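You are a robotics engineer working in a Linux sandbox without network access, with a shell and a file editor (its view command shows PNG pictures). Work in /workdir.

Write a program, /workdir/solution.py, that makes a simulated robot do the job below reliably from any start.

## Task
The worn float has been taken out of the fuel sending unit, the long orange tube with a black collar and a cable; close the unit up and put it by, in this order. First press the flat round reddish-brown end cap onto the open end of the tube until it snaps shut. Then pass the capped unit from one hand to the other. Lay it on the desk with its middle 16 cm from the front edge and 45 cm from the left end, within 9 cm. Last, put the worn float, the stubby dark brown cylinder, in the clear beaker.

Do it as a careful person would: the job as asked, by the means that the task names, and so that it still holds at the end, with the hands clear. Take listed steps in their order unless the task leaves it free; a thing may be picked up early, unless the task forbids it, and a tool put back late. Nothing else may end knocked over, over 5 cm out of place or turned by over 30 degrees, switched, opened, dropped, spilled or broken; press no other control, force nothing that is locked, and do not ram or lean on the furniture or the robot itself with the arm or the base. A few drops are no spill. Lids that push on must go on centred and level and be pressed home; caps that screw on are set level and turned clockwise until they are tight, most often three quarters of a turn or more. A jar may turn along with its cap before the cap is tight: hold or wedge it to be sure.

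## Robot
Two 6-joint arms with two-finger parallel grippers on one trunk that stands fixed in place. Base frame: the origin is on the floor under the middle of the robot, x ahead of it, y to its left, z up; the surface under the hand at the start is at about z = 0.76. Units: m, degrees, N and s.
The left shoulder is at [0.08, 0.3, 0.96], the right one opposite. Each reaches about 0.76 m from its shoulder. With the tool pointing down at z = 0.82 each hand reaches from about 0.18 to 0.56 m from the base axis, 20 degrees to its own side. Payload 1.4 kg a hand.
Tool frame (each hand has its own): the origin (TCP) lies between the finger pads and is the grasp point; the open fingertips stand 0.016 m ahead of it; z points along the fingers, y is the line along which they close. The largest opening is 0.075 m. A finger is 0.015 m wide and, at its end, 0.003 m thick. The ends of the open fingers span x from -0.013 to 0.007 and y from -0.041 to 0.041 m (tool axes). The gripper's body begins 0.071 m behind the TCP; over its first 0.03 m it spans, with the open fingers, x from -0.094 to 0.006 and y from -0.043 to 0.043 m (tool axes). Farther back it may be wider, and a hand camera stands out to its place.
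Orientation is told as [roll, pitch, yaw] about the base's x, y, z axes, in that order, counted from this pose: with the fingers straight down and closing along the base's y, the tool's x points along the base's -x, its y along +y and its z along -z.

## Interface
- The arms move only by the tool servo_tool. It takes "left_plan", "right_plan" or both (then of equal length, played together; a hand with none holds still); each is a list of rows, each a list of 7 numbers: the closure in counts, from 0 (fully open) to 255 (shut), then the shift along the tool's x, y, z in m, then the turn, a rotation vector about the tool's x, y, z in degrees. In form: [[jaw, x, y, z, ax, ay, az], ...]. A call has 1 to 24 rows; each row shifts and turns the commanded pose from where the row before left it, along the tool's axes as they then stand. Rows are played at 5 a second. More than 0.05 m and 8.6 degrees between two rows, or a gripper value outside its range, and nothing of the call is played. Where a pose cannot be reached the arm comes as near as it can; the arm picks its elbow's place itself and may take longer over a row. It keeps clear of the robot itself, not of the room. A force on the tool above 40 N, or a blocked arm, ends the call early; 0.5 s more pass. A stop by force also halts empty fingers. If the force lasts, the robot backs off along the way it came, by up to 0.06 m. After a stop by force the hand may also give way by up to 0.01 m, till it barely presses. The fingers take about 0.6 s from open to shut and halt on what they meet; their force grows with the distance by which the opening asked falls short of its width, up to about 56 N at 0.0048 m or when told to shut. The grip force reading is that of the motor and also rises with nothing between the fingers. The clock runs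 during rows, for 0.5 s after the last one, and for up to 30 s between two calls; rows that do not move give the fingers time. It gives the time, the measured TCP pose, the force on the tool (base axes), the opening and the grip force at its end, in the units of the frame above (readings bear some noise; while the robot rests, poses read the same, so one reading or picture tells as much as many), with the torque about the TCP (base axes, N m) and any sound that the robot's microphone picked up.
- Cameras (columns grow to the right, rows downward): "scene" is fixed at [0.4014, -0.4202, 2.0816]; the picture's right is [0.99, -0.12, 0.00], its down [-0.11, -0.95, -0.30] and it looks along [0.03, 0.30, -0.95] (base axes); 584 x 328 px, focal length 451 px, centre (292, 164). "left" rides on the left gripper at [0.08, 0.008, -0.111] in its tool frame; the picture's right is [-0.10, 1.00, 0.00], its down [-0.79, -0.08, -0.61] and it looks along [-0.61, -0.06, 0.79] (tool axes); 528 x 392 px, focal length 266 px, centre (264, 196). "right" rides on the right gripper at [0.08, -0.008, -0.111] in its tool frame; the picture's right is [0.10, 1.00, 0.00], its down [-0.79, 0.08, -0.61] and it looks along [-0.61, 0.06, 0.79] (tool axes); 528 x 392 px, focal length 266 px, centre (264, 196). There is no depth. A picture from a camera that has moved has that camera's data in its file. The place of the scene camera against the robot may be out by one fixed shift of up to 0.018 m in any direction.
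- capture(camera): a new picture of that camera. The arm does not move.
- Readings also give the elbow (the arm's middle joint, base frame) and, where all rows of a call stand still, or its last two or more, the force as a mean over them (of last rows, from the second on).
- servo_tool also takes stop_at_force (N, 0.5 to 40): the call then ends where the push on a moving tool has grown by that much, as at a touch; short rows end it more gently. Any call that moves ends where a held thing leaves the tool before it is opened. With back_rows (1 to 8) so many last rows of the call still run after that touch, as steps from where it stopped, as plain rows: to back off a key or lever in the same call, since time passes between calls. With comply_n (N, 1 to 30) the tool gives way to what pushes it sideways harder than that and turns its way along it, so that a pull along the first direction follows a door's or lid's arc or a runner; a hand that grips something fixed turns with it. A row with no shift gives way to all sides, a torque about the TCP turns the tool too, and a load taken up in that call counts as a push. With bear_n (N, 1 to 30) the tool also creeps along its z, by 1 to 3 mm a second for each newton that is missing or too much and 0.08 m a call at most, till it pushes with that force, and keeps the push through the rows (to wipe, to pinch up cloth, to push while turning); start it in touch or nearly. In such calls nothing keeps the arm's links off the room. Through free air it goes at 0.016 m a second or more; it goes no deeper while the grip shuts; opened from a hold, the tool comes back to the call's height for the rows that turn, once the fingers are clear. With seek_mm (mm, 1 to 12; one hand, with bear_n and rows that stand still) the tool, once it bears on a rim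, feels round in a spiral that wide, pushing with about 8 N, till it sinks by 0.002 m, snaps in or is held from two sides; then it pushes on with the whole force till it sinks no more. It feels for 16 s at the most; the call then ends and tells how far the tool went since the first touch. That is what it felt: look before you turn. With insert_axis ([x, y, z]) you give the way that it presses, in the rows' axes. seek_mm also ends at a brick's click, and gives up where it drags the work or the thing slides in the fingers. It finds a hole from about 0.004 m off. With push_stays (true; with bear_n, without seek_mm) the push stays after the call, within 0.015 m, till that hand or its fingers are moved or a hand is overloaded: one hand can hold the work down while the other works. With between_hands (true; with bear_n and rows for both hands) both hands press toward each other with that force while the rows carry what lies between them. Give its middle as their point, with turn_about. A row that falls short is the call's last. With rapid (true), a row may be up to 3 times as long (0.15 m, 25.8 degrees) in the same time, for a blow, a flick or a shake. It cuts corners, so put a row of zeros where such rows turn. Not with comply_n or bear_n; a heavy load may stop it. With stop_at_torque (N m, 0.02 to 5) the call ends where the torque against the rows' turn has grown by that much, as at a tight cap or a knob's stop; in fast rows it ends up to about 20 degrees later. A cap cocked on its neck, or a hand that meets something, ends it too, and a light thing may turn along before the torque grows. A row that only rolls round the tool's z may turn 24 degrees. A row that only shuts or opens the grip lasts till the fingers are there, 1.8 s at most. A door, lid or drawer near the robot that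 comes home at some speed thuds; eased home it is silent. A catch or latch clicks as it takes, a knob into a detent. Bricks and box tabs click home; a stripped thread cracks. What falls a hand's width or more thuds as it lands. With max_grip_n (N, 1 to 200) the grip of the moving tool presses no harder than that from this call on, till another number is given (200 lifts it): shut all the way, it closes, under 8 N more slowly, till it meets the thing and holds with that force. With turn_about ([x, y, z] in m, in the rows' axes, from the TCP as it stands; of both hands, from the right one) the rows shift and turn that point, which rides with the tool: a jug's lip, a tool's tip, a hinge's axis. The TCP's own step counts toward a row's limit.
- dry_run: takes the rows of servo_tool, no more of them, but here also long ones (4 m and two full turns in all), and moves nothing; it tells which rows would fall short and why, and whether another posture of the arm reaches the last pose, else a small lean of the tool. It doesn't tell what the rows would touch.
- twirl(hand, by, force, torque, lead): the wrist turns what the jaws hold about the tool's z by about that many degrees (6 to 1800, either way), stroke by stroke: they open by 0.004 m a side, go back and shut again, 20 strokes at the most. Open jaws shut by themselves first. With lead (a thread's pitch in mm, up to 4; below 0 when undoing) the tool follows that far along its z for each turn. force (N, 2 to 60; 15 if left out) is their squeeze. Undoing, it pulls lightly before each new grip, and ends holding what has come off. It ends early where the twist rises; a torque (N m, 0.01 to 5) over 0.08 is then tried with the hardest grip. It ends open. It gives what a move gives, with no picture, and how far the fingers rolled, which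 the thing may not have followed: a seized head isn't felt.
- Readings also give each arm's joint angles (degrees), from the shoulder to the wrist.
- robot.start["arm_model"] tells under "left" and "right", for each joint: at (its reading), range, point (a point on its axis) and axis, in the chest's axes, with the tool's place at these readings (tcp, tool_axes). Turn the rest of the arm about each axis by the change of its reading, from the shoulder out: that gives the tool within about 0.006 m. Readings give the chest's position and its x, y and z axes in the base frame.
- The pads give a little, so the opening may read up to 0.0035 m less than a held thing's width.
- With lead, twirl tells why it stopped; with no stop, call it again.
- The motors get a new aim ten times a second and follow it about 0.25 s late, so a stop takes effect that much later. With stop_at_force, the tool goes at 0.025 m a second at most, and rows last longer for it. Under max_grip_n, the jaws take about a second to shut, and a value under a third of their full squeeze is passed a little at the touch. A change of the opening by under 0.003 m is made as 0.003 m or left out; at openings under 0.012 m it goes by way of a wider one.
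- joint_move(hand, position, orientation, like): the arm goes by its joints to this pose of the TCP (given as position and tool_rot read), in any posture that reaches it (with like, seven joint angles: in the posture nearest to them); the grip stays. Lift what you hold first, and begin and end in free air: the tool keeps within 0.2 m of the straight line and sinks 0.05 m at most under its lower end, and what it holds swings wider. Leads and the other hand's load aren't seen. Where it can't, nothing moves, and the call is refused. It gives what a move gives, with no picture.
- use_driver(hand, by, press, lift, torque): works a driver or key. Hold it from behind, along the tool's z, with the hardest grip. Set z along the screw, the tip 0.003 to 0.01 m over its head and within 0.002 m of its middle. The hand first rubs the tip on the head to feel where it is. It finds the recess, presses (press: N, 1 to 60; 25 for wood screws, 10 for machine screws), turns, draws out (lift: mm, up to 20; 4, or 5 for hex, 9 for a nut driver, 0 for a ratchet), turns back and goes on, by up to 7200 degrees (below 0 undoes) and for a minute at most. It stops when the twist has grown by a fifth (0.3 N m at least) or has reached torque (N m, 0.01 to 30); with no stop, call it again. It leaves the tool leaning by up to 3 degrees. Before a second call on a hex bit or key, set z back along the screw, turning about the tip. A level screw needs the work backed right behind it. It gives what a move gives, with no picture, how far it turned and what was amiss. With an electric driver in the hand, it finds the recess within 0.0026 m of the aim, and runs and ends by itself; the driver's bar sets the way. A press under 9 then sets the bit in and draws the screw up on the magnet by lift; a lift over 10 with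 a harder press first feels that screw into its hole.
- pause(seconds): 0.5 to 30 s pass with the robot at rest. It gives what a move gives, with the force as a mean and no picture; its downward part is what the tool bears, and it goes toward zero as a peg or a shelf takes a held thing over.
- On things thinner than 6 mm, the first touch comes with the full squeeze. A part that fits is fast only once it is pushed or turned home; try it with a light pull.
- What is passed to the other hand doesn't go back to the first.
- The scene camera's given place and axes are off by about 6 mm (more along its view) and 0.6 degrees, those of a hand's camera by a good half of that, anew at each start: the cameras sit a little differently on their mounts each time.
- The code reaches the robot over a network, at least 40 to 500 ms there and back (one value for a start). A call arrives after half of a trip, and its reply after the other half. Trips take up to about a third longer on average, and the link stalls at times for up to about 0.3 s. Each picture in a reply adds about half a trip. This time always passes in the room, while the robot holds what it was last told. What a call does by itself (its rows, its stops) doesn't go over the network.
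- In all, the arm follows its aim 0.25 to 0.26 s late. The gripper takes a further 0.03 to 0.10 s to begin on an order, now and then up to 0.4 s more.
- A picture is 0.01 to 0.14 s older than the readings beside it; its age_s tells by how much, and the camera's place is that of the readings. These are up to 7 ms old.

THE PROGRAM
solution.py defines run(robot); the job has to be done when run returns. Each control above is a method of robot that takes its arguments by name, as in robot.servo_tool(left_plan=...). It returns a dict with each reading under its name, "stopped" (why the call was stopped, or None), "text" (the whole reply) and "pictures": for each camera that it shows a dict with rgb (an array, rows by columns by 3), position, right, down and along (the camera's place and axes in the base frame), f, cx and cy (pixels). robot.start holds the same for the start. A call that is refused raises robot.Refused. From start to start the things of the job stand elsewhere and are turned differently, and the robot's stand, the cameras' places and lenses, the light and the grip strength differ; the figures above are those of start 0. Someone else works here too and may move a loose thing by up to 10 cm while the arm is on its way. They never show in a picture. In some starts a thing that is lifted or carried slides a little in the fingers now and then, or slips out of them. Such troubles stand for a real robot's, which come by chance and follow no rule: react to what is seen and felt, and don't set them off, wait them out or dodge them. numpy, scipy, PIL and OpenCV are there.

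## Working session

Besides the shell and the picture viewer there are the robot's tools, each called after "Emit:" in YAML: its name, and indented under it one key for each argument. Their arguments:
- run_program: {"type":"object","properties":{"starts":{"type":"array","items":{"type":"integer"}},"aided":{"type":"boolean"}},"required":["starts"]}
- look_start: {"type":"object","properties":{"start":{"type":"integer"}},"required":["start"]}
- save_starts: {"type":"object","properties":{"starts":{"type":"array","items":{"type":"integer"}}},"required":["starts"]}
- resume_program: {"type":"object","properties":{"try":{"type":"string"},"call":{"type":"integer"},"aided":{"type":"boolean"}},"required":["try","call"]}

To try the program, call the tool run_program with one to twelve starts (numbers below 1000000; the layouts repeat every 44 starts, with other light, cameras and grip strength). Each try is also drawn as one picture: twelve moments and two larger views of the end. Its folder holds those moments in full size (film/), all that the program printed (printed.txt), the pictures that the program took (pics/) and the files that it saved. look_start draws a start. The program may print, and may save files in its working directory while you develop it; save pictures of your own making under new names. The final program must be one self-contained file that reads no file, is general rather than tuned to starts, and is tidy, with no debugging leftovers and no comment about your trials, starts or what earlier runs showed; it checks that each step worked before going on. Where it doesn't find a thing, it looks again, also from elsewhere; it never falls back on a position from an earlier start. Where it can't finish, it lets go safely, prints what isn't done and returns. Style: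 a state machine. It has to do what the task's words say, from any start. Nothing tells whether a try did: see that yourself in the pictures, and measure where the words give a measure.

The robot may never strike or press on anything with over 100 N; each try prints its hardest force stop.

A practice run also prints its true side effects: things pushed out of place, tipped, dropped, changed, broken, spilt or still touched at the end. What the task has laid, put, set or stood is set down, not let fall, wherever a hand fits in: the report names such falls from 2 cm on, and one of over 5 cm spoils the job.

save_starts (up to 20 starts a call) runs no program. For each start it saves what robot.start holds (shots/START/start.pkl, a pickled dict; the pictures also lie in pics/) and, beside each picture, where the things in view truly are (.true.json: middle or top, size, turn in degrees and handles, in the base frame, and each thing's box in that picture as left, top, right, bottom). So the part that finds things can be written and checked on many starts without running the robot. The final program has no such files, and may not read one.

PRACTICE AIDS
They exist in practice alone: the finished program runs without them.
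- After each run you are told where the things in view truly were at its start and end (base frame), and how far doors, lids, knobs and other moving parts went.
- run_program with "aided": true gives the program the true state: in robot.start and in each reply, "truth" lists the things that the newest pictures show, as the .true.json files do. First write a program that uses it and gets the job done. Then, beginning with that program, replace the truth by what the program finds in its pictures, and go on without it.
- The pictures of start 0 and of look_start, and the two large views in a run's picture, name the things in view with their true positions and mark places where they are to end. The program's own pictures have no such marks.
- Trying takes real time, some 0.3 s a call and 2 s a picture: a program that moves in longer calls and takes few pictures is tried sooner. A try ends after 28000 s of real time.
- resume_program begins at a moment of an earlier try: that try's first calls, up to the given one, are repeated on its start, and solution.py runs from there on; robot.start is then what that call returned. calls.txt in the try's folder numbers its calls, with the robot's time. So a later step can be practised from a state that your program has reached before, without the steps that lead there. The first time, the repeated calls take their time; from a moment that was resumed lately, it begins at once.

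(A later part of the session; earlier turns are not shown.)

```bash
cd /workdir && ls && wc -l src/* && cat build.sh && cat src/a_geometry* src/b_robot*
```

```text
build.sh
dev
pics
runs
shots
solution.py
src
start0
v
  131 src/a_geometry.py
  260 src/b_robot.py
  231 src/c_vision.py
  240 src/d_finders.py
  560 src/e_job.py
   20 src/x_collect.py
   19 src/x_test.py
   12 src/x_window.py
   37 src/y_debug.py
 1510 total
#!/bin/bash
cd /workdir
if [ "$1" = final ]; then cat src/[a-e]_*.py | grep -v '#D$' > solution.py; else cat src/[a-e]_*.py src/y_debug.py > solution.py; fi
python3 -c "import ast;ast.parse(open('solution.py').read())"
"""Cap the fuel sending unit, pass it to the other hand, lay it by, and put the worn float in the beaker."""

import collections
import contextlib
import itertools

import cv2
import numpy as np
from scipy import ndimage
from scipy.spatial.transform import Rotation

DESK_Z = 0.76
UP = np.array([0.0, 0.0, 1.0])
FINGERS_DOWN = np.diag([-1.0, 1.0, -1.0])
FULL_OPENING = 0.075
FINGERTIP_Z = 0.0143

GOAL_FROM_FRONT, GOAL_FROM_LEFT, GOAL_RADIUS = 0.16, 0.45, 0.09

UNIT_LENGTH = 0.383
TUBE_LENGTH = 0.274
TUBE_RADIUS = 0.0223
BORE_RADIUS = 0.0185
COLLAR_RADIUS = 0.0345
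# Along the tube, counted from the collar: the unit's centre of mass and its middle.
BALANCE, MIDDLE = 0.059, TUBE_LENGTH - UNIT_LENGTH / 2


# ---------------------------------------------------------------- geometry

def unit(vector):
    vector = np.asarray(vector, float)
    return vector / (np.linalg.norm(vector, axis=-1, keepdims=True) + 1e-12)


def turn(vector):
    """Rotation matrix of a rotation vector."""
    return cv2.Rodrigues(np.asarray(vector, float))[0]


def turn_of(matrix):
    return Rotation.from_matrix(matrix).as_rotvec()


def turn_between(a, b):
    normal = np.cross(a, b)
    return turn(unit(normal) * np.arctan2(np.linalg.norm(normal), a @ b))


def heading(azimuth, elevation=0.0):
    a, e = np.radians([azimuth, elevation])
    return np.array([np.cos(a) * np.cos(e), np.sin(a) * np.cos(e), np.sin(e)])


def azimuth_of(vector):
    return np.degrees(np.arctan2(vector[1], vector[0]))


def across(vector, axis):
    """The part of a vector that is square to an axis."""
    return vector - axis * (vector @ axis)


def basis(axis):
    """Two directions square to an axis, and the axis, as rows."""
    first = unit(np.cross(axis, np.eye(3)[np.argmin(np.abs(axis))]))
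    return np.array([first, np.cross(axis, first), axis])


def circle(middle, radius, axis=UP, count=16):
    angles = np.linspace(0, 2 * np.pi, count, endpoint=False)
    return np.asarray(middle)[..., None, :] + radius * np.c_[np.cos(angles), np.sin(angles)] @ basis(axis)[:2]


def tool_axes(forward, lean, roll=0.0):
    """Fingers down across the line `forward`, their tips leaning along it, the hand rolled to its left."""
    down = unit(across(-UP, forward))
    square = np.column_stack([-forward, np.cross(forward, down), down])
    return turn(-forward * np.radians(roll)) @ square @ turn([0, -np.radians(lean), 0])


class Pose:
    def __init__(self, position, axes):
        self.position, self.axes = np.array(position, float), axes

    @classmethod
    def placing(cls, local, point, axes):
        """The pose with these axes that brings a point of the tool to a point of the room."""
        return cls(point - axes @ local, axes)

    def to_room(self, local):
        return self.position + np.asarray(local) @ self.axes.T

    def to_tool(self, points):
        return (points - self.position) @ self.axes

    def shifted(self, shift):
        return Pose(self.position + shift, self.axes)

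    def toward(self, other, share):
        return Pose(self.position + share * (other.position - self.position),
                    self.axes @ turn(share * turn_of(self.axes.T @ other.axes)))

    def step_to(self, other):
        """Shift (m) and turn (degrees) to another pose, in this pose's axes."""
        return self.to_tool(other.position), np.degrees(turn_of(self.axes.T @ other.axes))

    def steps_to(self, other, pace):
        shift, angle = self.step_to(other)
        return int(np.ceil(max(np.linalg.norm(shift) / 0.035, np.linalg.norm(angle) / 7, 1e-3) / pace))

    def backed_off(self, gap):
        return self.shifted(-gap * self.axes[:, 2])


def finger_points(opening, side):
    """Corners of one finger's cross-sections from its tip to its root, in tool axes."""
    return np.array([(x, side * (opening / 2 + y), FINGERTIP_Z - rise)
                     for rise in np.linspace(0, 0.08, 9)
                     for x in np.linspace(0.006, -0.006 - 0.9 * rise - max(rise - 0.06, 0), 5)
                     for y in (0, 0.003 + 0.27 * rise)])


def hand_points(opening):
    """Points on the fingers, rail, motor and camera of a hand, in tool axes."""
    rail = itertools.product(np.linspace(-0.094, 0.006, 6), np.linspace(-0.043, 0.043, 5), [-0.066])
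    motor = itertools.product((-0.074, -0.044, -0.014), (-0.03, 0, 0.03), (-0.1, -0.14, -0.18))
    camera = itertools.product((0.03, 0.066, 0.1), (-0.02, 0.02), (-0.098, -0.13))
    return np.vstack([finger_points(opening, 1), finger_points(opening, -1), *rail, *motor, *camera])


# ---------------------------------------------------------------- the robot

class Chain:
    """Kinematics of one arm's six moving joints."""

    USED = [0, 1, 3, 4, 5, 6]

    def __init__(self, start, side):
        model = start["arm_model"][side]
        chest = Pose(start["chest position"], np.array(start["chest axes"]).T)
        self.rest = np.radians(model["at"])[self.USED]
        self.low, self.high = np.radians(model["range"])[self.USED].T
        self.pivots = chest.to_room(np.array(model["point"])[self.USED])
        self.hinges = unit(np.array(model["axis"])[self.USED] @ chest.axes.T)
        self.tool = Pose(chest.to_room(model["tcp"]), turn(turn_of(chest.axes @ np.array(model["tool_axes"]).T)))

    def forward(self, joints):
        """The tool's pose and the Jacobian."""
        axes, shift, pivots, hinges = np.eye(3), np.zeros(3), [], []
        for pivot, hinge, angle in zip(self.pivots, self.hinges, joints - self.rest):
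            pivots.append(axes @ pivot + shift)
            hinges.append(axes @ hinge)
            axes = axes @ turn(hinge * angle)
            shift = pivots[-1] - axes @ pivot
        pose = Pose(axes @ self.tool.position + shift, axes @ self.tool.axes)
        return pose, np.vstack([np.cross(hinges, pose.position - pivots).T, np.transpose(hinges)])

    def solve(self, goal, joints, turn_weight=0.2, margin=0.0):
        """The joint angles that come nearest to a pose, and what they miss it by."""
        weights = np.repeat([1, turn_weight], 3)
        for _ in range(40):
            pose, jacobian = self.forward(joints)
            miss = weights * np.r_[goal.position - pose.position, turn_of(goal.axes @ pose.axes.T)]
            if np.linalg.norm(miss) < 1e-5:
                break
            jacobian = jacobian * weights[:, None]
            pull = jacobian.T @ miss
            jacobian[:, np.where(pull > 0, joints >= self.high - margin, joints <= self.low + margin)] = 0
            step = np.linalg.solve(jacobian.T @ jacobian + 1e-5 * np.eye(6), jacobian.T @ miss)
            if np.abs(step).max() < 1e-5:
                break
            joints = np.clip(joints + step * min(1, 0.4 / np.abs(step).max()), self.low + margin, self.high - margin)
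        return joints, np.linalg.norm(miss)


class Arm:
    """One arm. Its joints are springs with friction, so it keeps three poses apart: `aim`, where the tool is meant
    to be; `sent`, the command, which lies beyond that by what a load or a push bends; and `pose`, where it is."""

    STIFFNESS = np.array([80.0, 80.0, 80.0, 10.0, 10.0, 10.0])
    FRICTION = np.radians([0.15, 0.55, 0.35, 0.25, 0.3, 0.3])
    MARGIN = np.radians([5, 5, 28, 4, 30, 4])
    EASY = np.radians([0, 30, 90, 30, 90, 0])

    def __init__(self, rig, side):
        self.rig, self.side = rig, side
        self.chain = Chain(rig.reading, side)
        self.shoulder = self.chain.pivots[0] * [1, 1, 0]
        self.sign = np.sign(self.shoulder[1])
        self.aim = self.sent = self.pose
        self.jaw = 0
        self.mount_error = np.zeros(3)
        self.load, self.held = None, Sighting(np.zeros(3), UP)
        self.push, self.weight = np.zeros(3), 0.0

    @property
    def pose(self):
        angles = self.rig.reading[self.side + "_tool_rot"]
        axes = Rotation.from_euler("xyz", angles, degrees=True).as_matrix() @ FINGERS_DOWN
        return Pose(self.rig.reading[self.side + "_position"], axes)

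    @property
    def opening(self):
        return self.rig.reading[self.side + "_grip_width"]

    @property
    def force(self):
        return np.array(self.rig.reading[self.side + "_contact_force"])

    def joints_at(self, pose):
        return self.chain.solve(pose, np.radians(self.rig.reading[self.side + "_joint angles"])[Chain.USED])[0]

    def reaches(self, *poses):
        return all(self.chain.solve(pose, self.EASY, margin=self.MARGIN)[1] < 1e-3 for pose in poses)

    def outward(self, point):
        return azimuth_of(point - self.shoulder)

    def command_for(self, joints):
        pose, jacobian = self.chain.forward(joints)
        wrench = np.r_[self.push + self.weight * UP, np.cross(pose.axes @ self.held.at(BALANCE), self.weight * UP)]
        bent = joints + jacobian.T @ wrench / self.STIFFNESS
        return self.chain.forward(np.clip(bent, self.chain.low + 0.03, self.chain.high - 0.03))[0]

    def rows_to(self, goal, pace=1.0):
        """Rows along the straight way to a pose, bent where needed to stay within reach."""
        start, count, rows = self.aim, self.aim.steps_to(goal, pace), []
        for share in np.arange(1, count + 1) / count:
            joints = self.chain.solve(start.toward(goal, share), self.EASY, 0.1, 0.7 * self.MARGIN)[0]
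            self.aim, stage = self.chain.forward(joints)[0], self.command_for(joints)
            for left in range(self.sent.steps_to(stage, 1.2 * pace), 0, -1):
                before, self.sent = self.sent, self.sent.toward(stage, 1 / left)
                rows.append([self.jaw, *np.concatenate(before.step_to(self.sent)).tolist()])
        return rows

    def move(self, *goals, pace=1.0, rest=0):
        self.rig.move({self: goals}, pace, rest)

    def swing_to(self, goal):
        """Move by the joints. This also sets the robot's commanded pose anew, which a move cut short leaves unknown."""
        joints = self.chain.solve(goal, self.EASY)[0]
        command = self.command_for(joints)
        angles = Rotation.from_matrix(command.axes @ FINGERS_DOWN).as_euler("xyz", degrees=True)
        reply = self.rig.call("joint_move", hand=self.side, position=command.position.tolist(),
                              orientation=angles.tolist(), like=np.insert(np.degrees(joints), 2, 0).tolist())
        self.aim, self.sent = (self.pose, self.pose) if reply["stopped"] else (goal, command)

    def settle(self, goal, tolerance=0.002, tries=4, pace=1.0):
        """Go to a pose and make up for friction and sag, joint by joint."""
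        wanted = self.joints_at(goal)
        sag = np.zeros(6)
        for attempt in range(tries):
            miss = wanted - self.joints_at(self.pose)
            if attempt:
                sag += np.clip(0.5 * miss, -0.02, 0.02)
            lead = self.FRICTION * np.clip(miss / np.radians(0.15), -1, 1)
            self.move(self.chain.forward(wanted + sag + lead)[0], pace=pace)
            if np.linalg.norm(self.pose.position - goal.position) < tolerance:
                break

    def trim(self, position, axis, tolerance=0.0005, tries=3):
        """Bring the tool onto the line through a position, with the wrist alone: its joints move the finest."""
        wrist = [3, 4]
        for _ in range(tries):
            miss = across(position - self.pose.position, axis)
            if np.linalg.norm(miss) < tolerance:
                break
            joints, aimed = self.joints_at(self.pose), self.joints_at(self.aim)
            levers = (np.eye(3) - np.outer(axis, axis)) @ self.chain.forward(joints)[1][:3, wrist]
            step = np.linalg.lstsq(levers, miss, rcond=None)[0]
            slack = np.sign(step) * np.clip((joints - aimed)[wrist] * np.sign(step), 0, self.FRICTION[wrist])
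            aimed[wrist] += np.clip(step, -0.03, 0.03) + slack
            self.move(self.chain.forward(aimed)[0])

    def open(self, opening=FULL_OPENING):
        self.jaw = int(round(255 * (1 - min(opening / FULL_OPENING, 1))))
        self.load, self.weight = None, 0.0
        for _ in range(4):
            self.rig.play({self: []}, 1)
            if self.opening > min(opening, FULL_OPENING) - 0.003:
                return
        raise Setback(f"the {self.side} hand does not open")

    def grip(self, thing, seen, *squeezes):
        """Close the fingers on a thing, with each of these forces in turn."""
        self.jaw = 255
        for squeeze in squeezes:
            self.rig.play({self: []}, 1, max_grip_n=squeeze)
        self.load, self.held = thing, seen.in_tool(self.pose)
        self.check_load()

    def holds(self, thing):
        return self.load is thing is not None and -0.007 < self.opening - 2 * thing.radius < 0.004

    def check_load(self):
        if not self.holds(self.load):
            raise Setback(f"the {self.load.name} is not in the {self.side} hand")

    def calibrate(self):
        shift, support = measure_mount(self.rig.look(self.side), self.pose, self.opening)
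        note('mount', shift * 1e3, support)  #D
        if support > 0.5:
            self.mount_error = shift

    def look(self):
        view = self.rig.look(self.side)
        view.origin -= self.pose.axes @ self.mount_error
        view.hide_hand(self.pose, self.opening)
        return view

    def masked(self, view):
        """The view with what the hand's load hides marked as unseen."""
        if self.load:
            view.hide(self.load.shape.corners(self.held.in_room(self.pose)))
        return view


class Rig:
    """Both arms, the newest readings and what the microphone has heard."""

    def __init__(self, robot):
        self.robot = robot
        self.reading = dict(robot.start)
        self.heard = ""
        self.left, self.right = Arm(self, "left"), Arm(self, "right")

    def call(self, control, **arguments):
        try:
            reply = getattr(self.robot, control)(**arguments)
        except self.robot.Refused as refusal:
            note('REFUSED', control, refusal)  #D
            return {"stopped": f"refused: {refusal}", "text": ""}
        self.reading.update(reply)
        self.heard += "".join(line for line in reply["text"].splitlines() if line.startswith("heard"))
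        return reply

    def play(self, plans, rest=0, **options):
        """Play rows for one arm or both. Tells whether all of them were played."""
        length = max(map(len, plans.values())) + rest
        plans = {arm: rows + [[arm.jaw, 0, 0, 0, 0, 0, 0]] * (length - len(rows)) for arm, rows in plans.items()}
        for first in range(0, length, 24):
            part = {arm.side + "_plan": rows[first:first + 24] for arm, rows in plans.items()}
            reply = self.call("servo_tool", **part, **options)
            if reply["stopped"] or "out of reach" in reply["text"]:
                for arm in plans:
                    arm.push, arm.weight = np.zeros(3), arm.weight * arm.holds(UNIT)
                    arm.swing_to(arm.pose)
                if reply["stopped"]:
                    raise Setback(f"a move was stopped ({reply['stopped']})")
                return False
        return True

    def bear(self, loads, count):
        """Change, over so many rows, the push that each of these arms gives and the weight that it carries."""
        plans = {arm: [] for arm in loads}
        for (arm, (push, weight)), left in itertools.product(loads.items(), range(count, 0, -1)):
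            arm.push, arm.weight = arm.push + (push - arm.push) / left, arm.weight + (weight - arm.weight) / left
            plans[arm] += arm.rows_to(arm.aim)
        self.play(plans, 1)

    def ease(self, weights):
        """Let these arms stay where they are, pushing on nothing and carrying these weights."""
        for arm in weights:
            arm.aim = arm.pose
        self.bear({arm: (0, weight) for arm, weight in weights.items()}, 6)

    def move(self, ways, pace=1.0, rest=0):
        """Move one arm or both through their lists of poses."""
        for _ in range(3):
            if self.play({arm: [row for goal in goals for row in arm.rows_to(goal, pace)]
                          for arm, goals in ways.items()}, rest):
                return
        raise Setback("a pose was out of reach")

    def look(self, camera="scene"):
        return View(self.call("capture", camera=camera)["pictures"][camera])


class Setback(Exception):
    """A step did not work."""

    def __init__(self, reason, next_state=None):
        super().__init__(reason)
        self.reason, self.next_state = reason, next_state


class OutOfReach(Setback):
    """No pose of the arm suits a step."""
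```

```bash
cd /workdir && cat src/c_vision* src/d_finders*
```

```text
# ---------------------------------------------------------------- pictures

RANDOM = np.random.default_rng(0)


class Sighting(collections.namedtuple("Sighting", "face axis support", defaults=[1.0])):
    """A round thing: the middle of an end face, the axis into its body, and how well a picture bears that out."""

    def in_tool(self, pose):
        return Sighting(pose.to_tool(self.face), self.axis @ pose.axes, self.support)

    def in_room(self, pose):
        return Sighting(pose.to_room(self.face), pose.axes @ self.axis, self.support)

    def at(self, depth):
        return self.face + np.multiply.outer(depth, self.axis)


def sample(image, pixels):
    """Bilinear samples of an image at pixels of any array shape."""
    flat = pixels.reshape(-1, 2).astype(np.float32) - 0.5
    count = len(flat)
    flat = np.concatenate([flat, np.zeros((-count % 1024, 2), np.float32)]).reshape(-1, 1024, 2)
    values = cv2.remap(image, flat, None, cv2.INTER_LINEAR, borderMode=cv2.BORDER_REPLICATE)
    return values.reshape((-1,) + image.shape[2:])[:count].reshape(pixels.shape[:-1] + image.shape[2:])


class View:
    """A picture with its camera. `clear` is 1 where nothing known stands in the way."""

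    def __init__(self, picture):
        self.rgb = np.asarray(picture["rgb"], np.float32)
        self.origin = np.array(picture["position"], float)
        self.axes = np.column_stack([picture["right"], picture["down"], picture["along"]])
        self.focal = float(picture["f"])
        self.centre = np.array([picture["cx"], picture["cy"]], float)
        self.clear = np.zeros(self.rgb.shape[:2], np.float32)
        self.clear[3:-3, 3:-3] = 1
        red, green, blue = np.log(cv2.GaussianBlur(self.rgb, (0, 0), 0.7) + 8).transpose(2, 0, 1)
        self.tone = np.dstack([(red + green + blue) / 3, red - green, green - blue])
        woody = (np.abs(self.tone[..., 1:] - [0.47, 0.55]) < [0.17, 0.25]).all(-1)
        self.wood = np.median(self.tone[woody], 0) if woody.any() else np.array([4.3, 0.47, 0.55])
        self.tensors = {}

    def project(self, points):
        local = (points - self.origin) @ self.axes
        return self.centre + self.focal * local[..., :2] / np.maximum(local[..., 2:], 1e-3)

    def tone_at(self, points):
        """Log brightness, redness and yellowness where points of the room show, over those of the desk's wood."""
        return sample(self.tone, self.project(points)) - self.wood

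    def sees(self, points):
        return sample(self.clear, self.project(points)) > 0.99

    def hide(self, points, margin=2):
        """Mark what lies behind the convex body with these corners as not seen."""
        hull = cv2.convexHull(np.clip(self.project(points), -2000, 2000).astype(np.int32))
        cv2.fillConvexPoly(self.clear, hull, 0)
        cv2.polylines(self.clear, [hull], True, 0, 2 * margin)
        self.tensors = {}

    def hide_hand(self, pose, opening):
        for side in (1, -1):
            self.hide(pose.to_room(finger_points(opening, side)), 1)
        self.hide(pose.to_room(list(itertools.product((-0.094, 0.006), (-0.06, 0.06), (-0.06, -0.1)))))

    def curve(self, points, tangents):
        """Pixels and their normals for points on a curve in the room."""
        pixels = self.project(points)
        along = unit(self.project(points + 1e-4 * tangents) - pixels)
        return pixels, along[..., ::-1] * [1, -1]

    def edge_score(self, curves, blur=1.0):
        """How well curves lie on edges of their own direction, from 0 to 1."""
        if blur not in self.tensors:
            smooth = cv2.GaussianBlur(self.tone * np.float32([1, 2, 1.5]), (0, 0), blur)
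            gx, gy = (cv2.Sobel(smooth, -1, *order, scale=np.hypot(blur, 1) / 8) for order in ((1, 0), (0, 1)))
            self.tensors[blur] = np.dstack([(gx * gx).sum(2), (gx * gy).sum(2), (gy * gy).sum(2), self.clear])
        pixels, normals = self.curve(*curves)
        xx, xy, yy, clear = np.moveaxis(sample(self.tensors[blur], pixels), -1, 0)
        nx, ny = normals[..., 0], normals[..., 1]
        square = np.maximum(xx * nx * nx + 2 * xy * nx * ny + yy * ny * ny, 0)
        edge = np.maximum(np.sqrt(square) - np.sqrt(np.maximum(xx + yy - square, 0)), 0)
        return (clear * edge / (edge + 0.06) + 0.15 * (1 - clear)).mean(-1)

    def line_score(self, curves, blur=1.0):
        """How well curves lie on thin dark lines, from 0 to 1."""
        pixels, normals = self.curve(*curves)
        before, on, after = (sample(self.tone, pixels + way * normals)[..., 0] for way in (-2.5 * blur, 0, 2.5 * blur))
        dip = np.maximum(np.minimum(before, after) - on, 0) * sample(self.clear, pixels)
        return (dip / (dip + 0.06)).mean(-1)


def search(score, spread, count):
    """The parameters, within about `spread` of zero, that maximise score(parameters, blur)."""
    spread = np.asarray(spread, float)

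    def merit(trials, blur):
        flat = trials.reshape(-1, len(spread))
        values = np.concatenate([score(flat[i:i + 300] * spread, blur) for i in range(0, len(flat), 300)])
        return values.reshape(trials.shape[:-1]) - 0.003 * (trials ** 2).sum(-1)

    seeds = RANDOM.normal(size=(count, len(spread)))
    seeds[0] = 0
    values = merit(seeds, 1.5)
    for stage, share in enumerate((1, 0.7, 0.5, 0.35, 0.25, 0.15, 0.1, 0.06, 0.03, 0.03)):
        keep = int(share * count / 120) + 1
        moves = RANDOM.normal(size=(keep, (count // 10 + 40) // keep, len(spread)))
        moves *= 0.3 * 0.85 ** stage * np.exp(RANDOM.uniform(-1.8, 0.8, moves.shape))
        moves[:, 0] = 0
        trials = seeds[np.argsort(-values)[:keep], None] + moves
        values = merit(trials, 1.5 if stage < 3 else 1.0)
        seeds, values = trials[np.arange(keep), values.argmax(1)], values.max(1)
    return seeds[values.argmax()] * spread


def refine(view, curves_of, guess, spread):
    """Pull a model onto the nearest edges. Gives its parameters and the share of its outline that lies on one."""
    params, spread = np.array(guess, float), np.asarray(spread, float)
    offsets = np.arange(-4, 4.01, 0.25)
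    nudges = np.diag(spread * 1e-3)
    for reach in (2.0, 1.5, 1.2, 1.0):
        pixels, normals = view.curve(*curves_of(params))
        sideways = normals[:, None, None, ::-1] * [1, -1] * np.array([-1.0, 0, 1])[:, None]
        profile = sample(view.rgb, pixels[:, None, None] + offsets[:, None, None] * normals[:, None, None] + sideways)
        slope = ndimage.gaussian_filter1d(profile.mean(2), 2.6, axis=1, order=1, mode="nearest") * 4
        slope = np.linalg.norm(slope - 0.5 * slope.mean(-1, keepdims=True), axis=-1)
        before, here, after = slope[:, :-2], slope[:, 1:-1], slope[:, 2:]
        merit = here * (here >= before) * (here > after) * np.exp(-0.5 * (offsets[1:-1] / reach) ** 2)
        pick = (np.arange(len(pixels)), merit.argmax(1))
        gap = offsets[1:-1][pick[1]] + 0.125 * np.clip(
            (after - before)[pick] / np.maximum((2 * here - before - after)[pick], 1e-6), -1, 1)
        clear = sample(view.clear, pixels) > 0.99
        trust = clear * (merit[pick] > 0) * here[pick] ** 2 / (here[pick] ** 2 + 3.0 ** 2)
        jacobian = ((view.project(curves_of(params + nudges)[0]) - pixels) * normals).sum(-1).T * 1e3
        step = np.zeros(len(params))
        for _ in range(5):
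            miss = gap - jacobian @ step
            weight = trust / (1 + (miss / (0.6 * reach)) ** 2) ** 2
            step = np.linalg.solve(jacobian.T * weight @ jacobian + 0.5 * np.eye(len(params)),
                                   jacobian.T @ (weight * gap) - 0.5 * params / spread)
        params += step * spread
    return params, ((np.abs(miss) < 0.8) & (trust > 0.25)).sum() / max(clear.sum(), 0.3 * len(clear))


class Cylinder:
    """Outline of a cylinder. Each of its `rings` is (radius, depth, number of points, share that shows)."""

    def __init__(self, radius, length, rings, side_points, flare=0.0, far_end=True):
        self.radius, self.length, self.flare = radius, length, flare
        self.rings, self.side_points, self.far_end = rings, side_points, far_end

    def outline(self, eye, face, axis):
        """Points and tangents of the edges that show from `eye`."""
        face, axis = face[..., None, :], axis[..., None, :]
        depth = ((eye - face) * axis).sum(-1, keepdims=True)
        offset = eye - face - axis * depth
        distance = np.linalg.norm(offset, axis=-1, keepdims=True) + 1e-9
        near = offset / distance
        side = np.cross(axis, near)
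        limb = np.arccos(np.clip((self.radius + self.flare * depth) / distance, -0.999, 0.999))
        parts = []

        def arc(middle, radius, angles):
            cos, sin = np.cos(angles), np.sin(angles)
            parts.append((middle + radius * (cos * near + sin * side), cos * side - sin * near))

        for radius, sunk, count, share in self.rings:
            arc(face + sunk * axis, radius, share * np.linspace(-np.pi, np.pi, count, endpoint=False)[:, None])
        steps = (np.arange(self.side_points)[:, None] + 0.5) / self.side_points * self.length
        for sign in (1, -1):
            outward = np.cos(limb) * near + sign * np.sin(limb) * side
            line = face + self.radius * outward + steps * (axis + self.flare * outward)
            parts.append((line, np.broadcast_to(axis + self.flare * outward, line.shape)))
        if self.far_end:
            arc(face + self.length * axis, self.radius + self.flare * self.length,
                limb * np.linspace(-0.97, 0.97, 30)[:, None])
        return tuple(np.concatenate(part, -2) for part in zip(*parts))

    def fit(self, view, guess, shift, depth, lean, tries=3, pivot=0.0):
        """Find it within about `shift` across the view and `depth` along it of a guess, and leaning from that by
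        about `lean` degrees round the point that lies `pivot` behind its face."""
        face, axis, _ = guess
        ways = basis(unit(guess.at(pivot) - view.origin))
        spread = np.r_[shift, shift, depth, np.radians([lean, lean])]

        def placed(params):
            leaning = unit(axis + params[..., 3:] @ basis(axis)[:2])
            return guess.at(pivot) + params[..., :3] @ ways - pivot * leaning, leaning

        def curves_of(params):
            return self.outline(view.origin, *placed(params))

        def score(params, blur):
            return view.edge_score(curves_of(params), blur) + self.colour_score(view, *placed(params))

        best = Sighting(face, axis, 0.0)
        for _ in range(tries):
            params, support = refine(view, curves_of, search(score, spread, 6000), spread)
            best = max(best, Sighting(*placed(params), support), key=lambda found: found.support)
            if best.support > 0.8:
                break
        return best

    def colour_score(self, view, face, axis):
        return 0

    def corners(self, sighting):
        return np.vstack([circle(sighting.at(depth), self.radius + self.flare * depth, sighting.axis)
                          for depth in (0, self.length)])


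def measure_mount(view, pose, opening):
    """By how much a hand's camera is off its given place, told from where it sees the fingertips."""
    edges = (((0.006, 0.0028, -0.001), (0.006, 0.0078, -0.026), 16), ((0.006, 0.0008, 0), (0.006, 0.0016, 0), 3),
             ((0.005, 0, 0), (-0.006, 0, 0), 6), ((-0.006, 0, 0), (-0.03, 0, -0.027), 14))
    points, tangents = [], []
    for side, (first, last, count) in itertools.product((1, -1), edges):
        line = pose.to_room((np.linspace(first, last, count) + [0, opening / 2, FINGERTIP_Z]) * [1, side, 1])
        points += list(line)
        tangents += [unit(line[-1] - line[0])] * count

    def curves_of(shift):
        return np.array(points) + shift[..., None, :] @ pose.axes.T, np.array(tangents)

    spread = [0.003] * 3
    shift = search(lambda trials, blur: view.edge_score(curves_of(trials), blur), spread, 2000)
    return refine(view, curves_of, shift, spread)


# ---------------------------------------------------------------- finding things

def likeness(tone, tint, spread):
    return np.exp(-0.5 * (((tone - tint) / spread) ** 2).sum(-1))


class Plan:
    """A view redrawn from straight above, as if all that it shows lay at one height."""

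    def __init__(self, view, middle, height, extent, cell=0.002):
        steps = np.arange(-extent, extent, cell)
        grid = np.meshgrid(middle[0] + steps, middle[1] + steps, [height], indexing="ij")
        self.points, self.cell = np.concatenate(grid, -1), cell
        self.tone = view.tone_at(self.points)
        self.seen = view.sees(self.points)

    def woodiness(self):
        """1 on the desk, also where the light glares on it, and 0 beside it."""
        return np.clip(np.maximum((self.tone[..., 1] + 0.26) / 0.12, (self.tone[..., 0] - 0.5) / 0.2), 0, 1)

    def mean_within(self, values, reach):
        disc = cv2.getStructuringElement(cv2.MORPH_ELLIPSE, (2 * int(reach / self.cell) + 1,) * 2)
        return cv2.filter2D(values, -1, disc / disc.sum())

    def blobs(self, values, radius):
        return self.mean_within(values, 0.85 * radius) - 1.2 * self.mean_within(values, 2.6 * radius)

    def rings(self, radius):
        brightness = np.where(self.seen, self.tone[..., 0], np.nan).astype(np.float32)
        brightness = cv2.GaussianBlur(brightness, (0, 0), 0.7)
        total = 0
        for way in circle(np.zeros(3), 1, count=28)[:, :2]:
            inner, on, outer = (np.roll(brightness, np.round(way * (radius / self.cell + step)).astype(int), (0, 1))
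                                for step in (-3, 0, 3))
            dip = np.fmax(np.minimum(inner, outer) - on, 0)
            total += dip / (dip + 0.03) / 28
        return total

    def peaks(self, score, least, count):
        """The best places, as (score, point)."""
        tops = (score == ndimage.maximum_filter(score, int(0.04 / self.cell))) & (score > least)
        return sorted(zip(score[tops], self.points[tops]), key=lambda peak: -peak[0])[:count]


class Tube(Cylinder):
    """The unit's tube, placed by where it leaves the black collar."""

    def colour_score(self, view, face, axis):
        def blackness(points):
            return np.clip((-view.tone_at(points)[..., 1] - 0.1) / 0.2, 0, 1)

        side = unit(np.cross(axis, view.origin - face))
        near = np.cross(side, axis)
        ways = np.array([np.cos(angle) * near + np.sin(angle) * side for angle in (-0.7, 0, 0.7)])
        collar, tube = face - 0.004 * axis + 0.03 * ways, face + 0.014 * axis + TUBE_RADIUS * ways
        return 0.15 * (blackness(collar) - blackness(tube)).mean(0)


class Mouth(Cylinder):
    """The tube's open end: a reddish rim round a darker hole."""

    def colour_score(self, view, face, axis):
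        spokes = unit(np.cross(axis[:, None], circle(np.zeros(3), 1, axis[0], 10)))
        hole, rim, _ = tones = [view.tone_at(face[:, None] + radius * spokes) for radius in (0.0165, 0.0204, 0.026)]
        red = [np.clip((tone[..., 1] + 0.38) / 0.15, 0, 1) for tone in tones]
        return 0.1 * (2 * np.clip((rim - hole)[..., 0] / 0.25, -1, 1) + red[0] + red[1] - red[2]).mean(-1)

    def centred_on_hole(self, view, found):
        """Highlights shift the outer edges, so the distance is taken from the edge of the hole alone."""
        spokes = circle(np.zeros(3), BORE_RADIUS, found.axis, 96)
        offset, support = refine(view, lambda shift: (found.face + shift[..., None, :] + spokes,
                                                    np.cross(found.axis, spokes)), np.zeros(3), [0.008] * 3)
        return found._replace(face=found.face + offset) if support > 0.85 and np.linalg.norm(offset) < 0.008 else found

    def tracked(self, view, guess):
        """Where it is when it can only have strayed a little, and mostly sideways."""
        left = unit(np.cross(UP, guess.axis))
        ways, spread = np.array([left, np.cross(guess.axis, left)]), [0.003, 0.001, 0.015, 0.01]

        def placed(params):
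            return guess.face + params[..., :2] @ ways, unit(guess.axis + params[..., 2:] @ ways)

        def curves_of(params):
            return self.outline(view.origin, *placed(params))

        params = search(lambda trials, blur: view.edge_score(curves_of(trials), blur), spread, 1500)
        params, support = refine(view, curves_of, params, spread)
        return Sighting(*placed(params), support)


class Thing:
    """A thing of the job. `guesses` tells roughly where a view shows it; `confirm` fits its outline to a guess.
    `level` is the height of its face when it rests on the desk."""

    weight = 0.0

    def find(self, view, expected):
        """Its sighting in a close view, or None. Away from where it is expected it has to show more clearly."""
        def merit(found):
            astray = np.linalg.norm(found.face - expected.face) > 0.035
            return (found.support - 0.13 * astray) * (abs(found.face[2] - self.level) < 0.035)

        best = self.confirm(view, expected)
        if merit(best) < self.least_support + 0.2:
            guesses = self.guesses(view, expected.face, 0.17)
            best = max([best] + [self.confirm(view, guess) for guess in guesses], key=merit)
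        return best if merit(best) > self.least_support else None

    def posts(self, seen):
        """Upright cylinders that stand for it as an obstacle: the middles of their tops, and their radius."""
        return [seen.face], self.radius


class Solid(Thing):
    """A short cylinder of one tint."""

    least_support = 0.62

    def __init__(self, name, shape, tint):
        self.name, self.shape, self.tint = name, shape, np.array(tint)
        self.level, self.radius = DESK_Z + shape.length, shape.radius + shape.flare * shape.length

    def guesses(self, view, middle, extent):
        plan = Plan(view, middle, self.level, extent, 0.0016)
        tinted = likeness(plan.tone, self.tint, (0.7, 0.11, 0.11)) * plan.seen
        blobs = plan.blobs(tinted, self.shape.radius)
        cells = blobs > max(np.sort(blobs, None)[-6000], 0)
        blur = round(max(0.6, 0.0012 * view.focal / np.linalg.norm(middle - view.origin)), 1)
        score = 0.35 * plan.mean_within(tinted, 0.85 * self.radius) + 0.2 * cv2.blur(plan.woodiness(), (41, 41))
        if cells.any():
            outlines = self.shape.outline(view.origin, plan.points[cells], np.tile(-UP, (cells.sum(), 1)))
            score[cells] += view.edge_score(outlines, blur)
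        return [Sighting(point, -UP, merit) for merit, point in plan.peaks(score, 0.7, 4)]

    def confirm(self, view, guess):
        distance = np.linalg.norm(guess.face - view.origin)
        found = self.shape.fit(view, Sighting(guess.face, -UP), 0.003 + self.shape.length / 6, 0.07 * distance, 4, 2)
        tint = np.median(view.tone_at(circle(found.face, 0.65 * self.shape.radius)), 0)
        off_colour = (np.abs(tint - self.tint)[1:] > (0.13, 0.2)).any()
        return found._replace(support=(found.support - 0.18 * off_colour) * (found.axis[2] < -0.98))


class Beaker(Thing):
    """The clear beaker, told by the thin dark line of its rim and by its greyish foot."""

    name, level, radius, least_support = "beaker", DESK_Z + 0.094, 0.0342, 0.52
    tint, foot_radius, foot_depth = (-0.03, -0.155, -0.26), 0.029, 0.087

    def guesses(self, view, middle, extent):
        rim, foot = (Plan(view, middle, self.level - depth, extent) for depth in (0, self.foot_depth))
        rings = np.max([rim.rings(self.radius * scale) for scale in (0.88, 0.94, 1, 1.06, 1.12)], 0)
        grey = foot.blobs(likeness(foot.tone, self.tint, (0.25, 0.06, 0.1)) * foot.seen, self.foot_radius)
        peaks = rim.peaks(rings + 0.7 * ndimage.maximum_filter(grey, 7), 0.35, 4)
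        return [Sighting(point, -UP, score) for score, point in peaks]

    def confirm(self, view, guess):
        ways, ring = basis(unit(guess.face - view.origin)), circle(np.zeros(3), 1, count=64)

        def placed(params):
            return guess.face + params[..., :3] @ ways, unit(params[..., 3:] @ np.eye(3)[:2] - UP)

        def rim_and_foot(params, blur):
            face, axis = (part[..., None, :] for part in placed(params))
            spokes = unit(np.cross(axis, ring))
            foot = view.tone_at(face + self.foot_depth * axis + 0.85 * self.foot_radius * spokes[..., ::4, :])
            return (view.line_score((face + self.radius * spokes, np.cross(axis, spokes)), blur),
                    0.3 * likeness(foot, self.tint, (0.3, 0.08, 0.13)).mean(-1))

        spread = [0.005, 0.005, 0.06 * np.linalg.norm(guess.face - view.origin), 0.06, 0.06]
        params = search(lambda trials, blur: sum(rim_and_foot(trials, blur)), spread, 6000)
        rim, foot = rim_and_foot(params, 1.0)
        rim /= max(view.sees(circle(placed(params)[0], self.radius)).mean() + 0.1, 0.65)
        return Sighting(*placed(params), (rim + foot) * (rim > 0.31 and foot > 0.17))

    def shows_float(self, view, seen):
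        """Whether a dark grey patch as large as the float shows over its foot."""
        middle = seen.at(self.foot_depth - FLOAT.radius)
        plan = Plan(view, middle, middle[2], self.foot_radius)
        grey = cv2.blur(likeness(plan.tone, (-0.25, -0.33, -0.4), (0.4, 0.07, 0.13)) * plan.seen, (11, 11))
        return grey[np.linalg.norm(plan.points - middle, axis=-1) < 0.022].max() > 0.5


class Unit(Thing):
    """The sending unit. Its face is where the tube leaves the collar, and its axis runs from there to the mouth."""

    name, level, radius, least_support, weight = "unit", DESK_Z + COLLAR_RADIUS, TUBE_RADIUS, 0.65, 3.2
    shape = Tube(TUBE_RADIUS, TUBE_LENGTH, [(TUBE_RADIUS, 0, 30, 0.42), (COLLAR_RADIUS, 0.005, 48, 0.7)], 60)

    def guesses(self, view, middle, extent):
        plan = Plan(view, middle, DESK_Z + 0.04, extent + 0.05, 0.003)
        black = likeness(plan.tone, (-0.7, -0.42, -0.45), (0.6, 0.14, 0.22)) * plan.seen
        axes = np.array([heading(azimuth, -3) for azimuth in np.arange(0, 360, 1.5)])
        starts = 0.033 * axes + np.linspace(-0.009, 0.009, 7)[:, None, None] * np.cross(UP, axes)
        trials = []
        for darkness, collar in plan.peaks(plan.blobs(black, 0.033), 0.15, 8):
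            body = view.tone_at(collar + axes[:, None] * np.linspace(0.05, 0.28, 12)[:, None])
            score = view.edge_score(self.shape.outline(view.origin, collar + starts, axes), 1.5)
            score = score * (body[..., 1] > -0.25).mean(-1) + 0.2 * darkness
            offset, way = np.unravel_index(score.argmax(), score.shape)
            trials.append(Sighting(collar + starts[offset, way], axes[way], score.max()))
        if not trials:
            return []
        best = max(trials, key=lambda trial: trial.support)
        if np.linalg.norm(best.face - view.origin) > 0.7:
            found = self.shape.fit(view, best, 0.006, 0.001, 1.0, 1)
        else:
            found = self.shape.fit(view, Sighting(best.at(0.02), best.axis), 0.014, 0.025, 4)
        return [found] if found.support > 0.35 else []

    def confirm(self, view, guess):
        doubt = 0.035 * np.linalg.norm(guess.face - view.origin)
        return self.shape.fit(view, guess, doubt, doubt, 4)

    def posts(self, seen):
        return seen.at(np.arange(-0.09, TUBE_LENGTH, 0.03)) + 0.03 * UP, 0.03


CAP = Solid("cap", Cylinder(0.0202, 0.0098, [(0.0202, 0, 48, 1), (0.0039, -0.0008, 12, 1)], 3, flare=0.21),
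            (0.05, -0.07, -0.3))
FLOAT = Solid("float", Cylinder(0.016, 0.03, [(0.016, 0, 48, 1)], 12), (-0.15, -0.265, -0.355))
BEAKER, UNIT = Beaker(), Unit()
MOUTH = Mouth(TUBE_RADIUS, 0.10, [(TUBE_RADIUS, 0, 20, 1), (BORE_RADIUS, 0, 72, 1)], 26, far_end=False)


def find_edge(plan, azimuths, within=True):
    """The strongest straight edge of the desk whose inward side faces one of these ways: (inward, offset) or None."""
    wood = cv2.GaussianBlur(plan.woodiness(), (0, 0), 1.5)
    slope = np.stack(np.gradient(wood), -1)
    used = ndimage.binary_erosion(plan.seen, iterations=4) & (np.linalg.norm(slope, axis=-1) > 0.02) & within
    slope, points = slope[used], plan.points[used]
    best, longest = None, 0.15
    for inward in map(heading, azimuths):
        votes = np.maximum(slope @ inward[:2] - 2 * np.abs(slope @ [inward[1], -inward[0]]), 0)
        counts, offsets = np.histogram(points @ inward, np.arange(-1.5, 1.5, plan.cell), weights=votes)
        lengths = np.convolve(counts, [0.5, 0.9, 1, 1.1, 1, 0.9, 0.5], "same") * plan.cell
        if lengths.max() > longest:
            best, longest = (inward, offsets[lengths.argmax()] + plan.cell / 2), lengths.max()
    return best
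```

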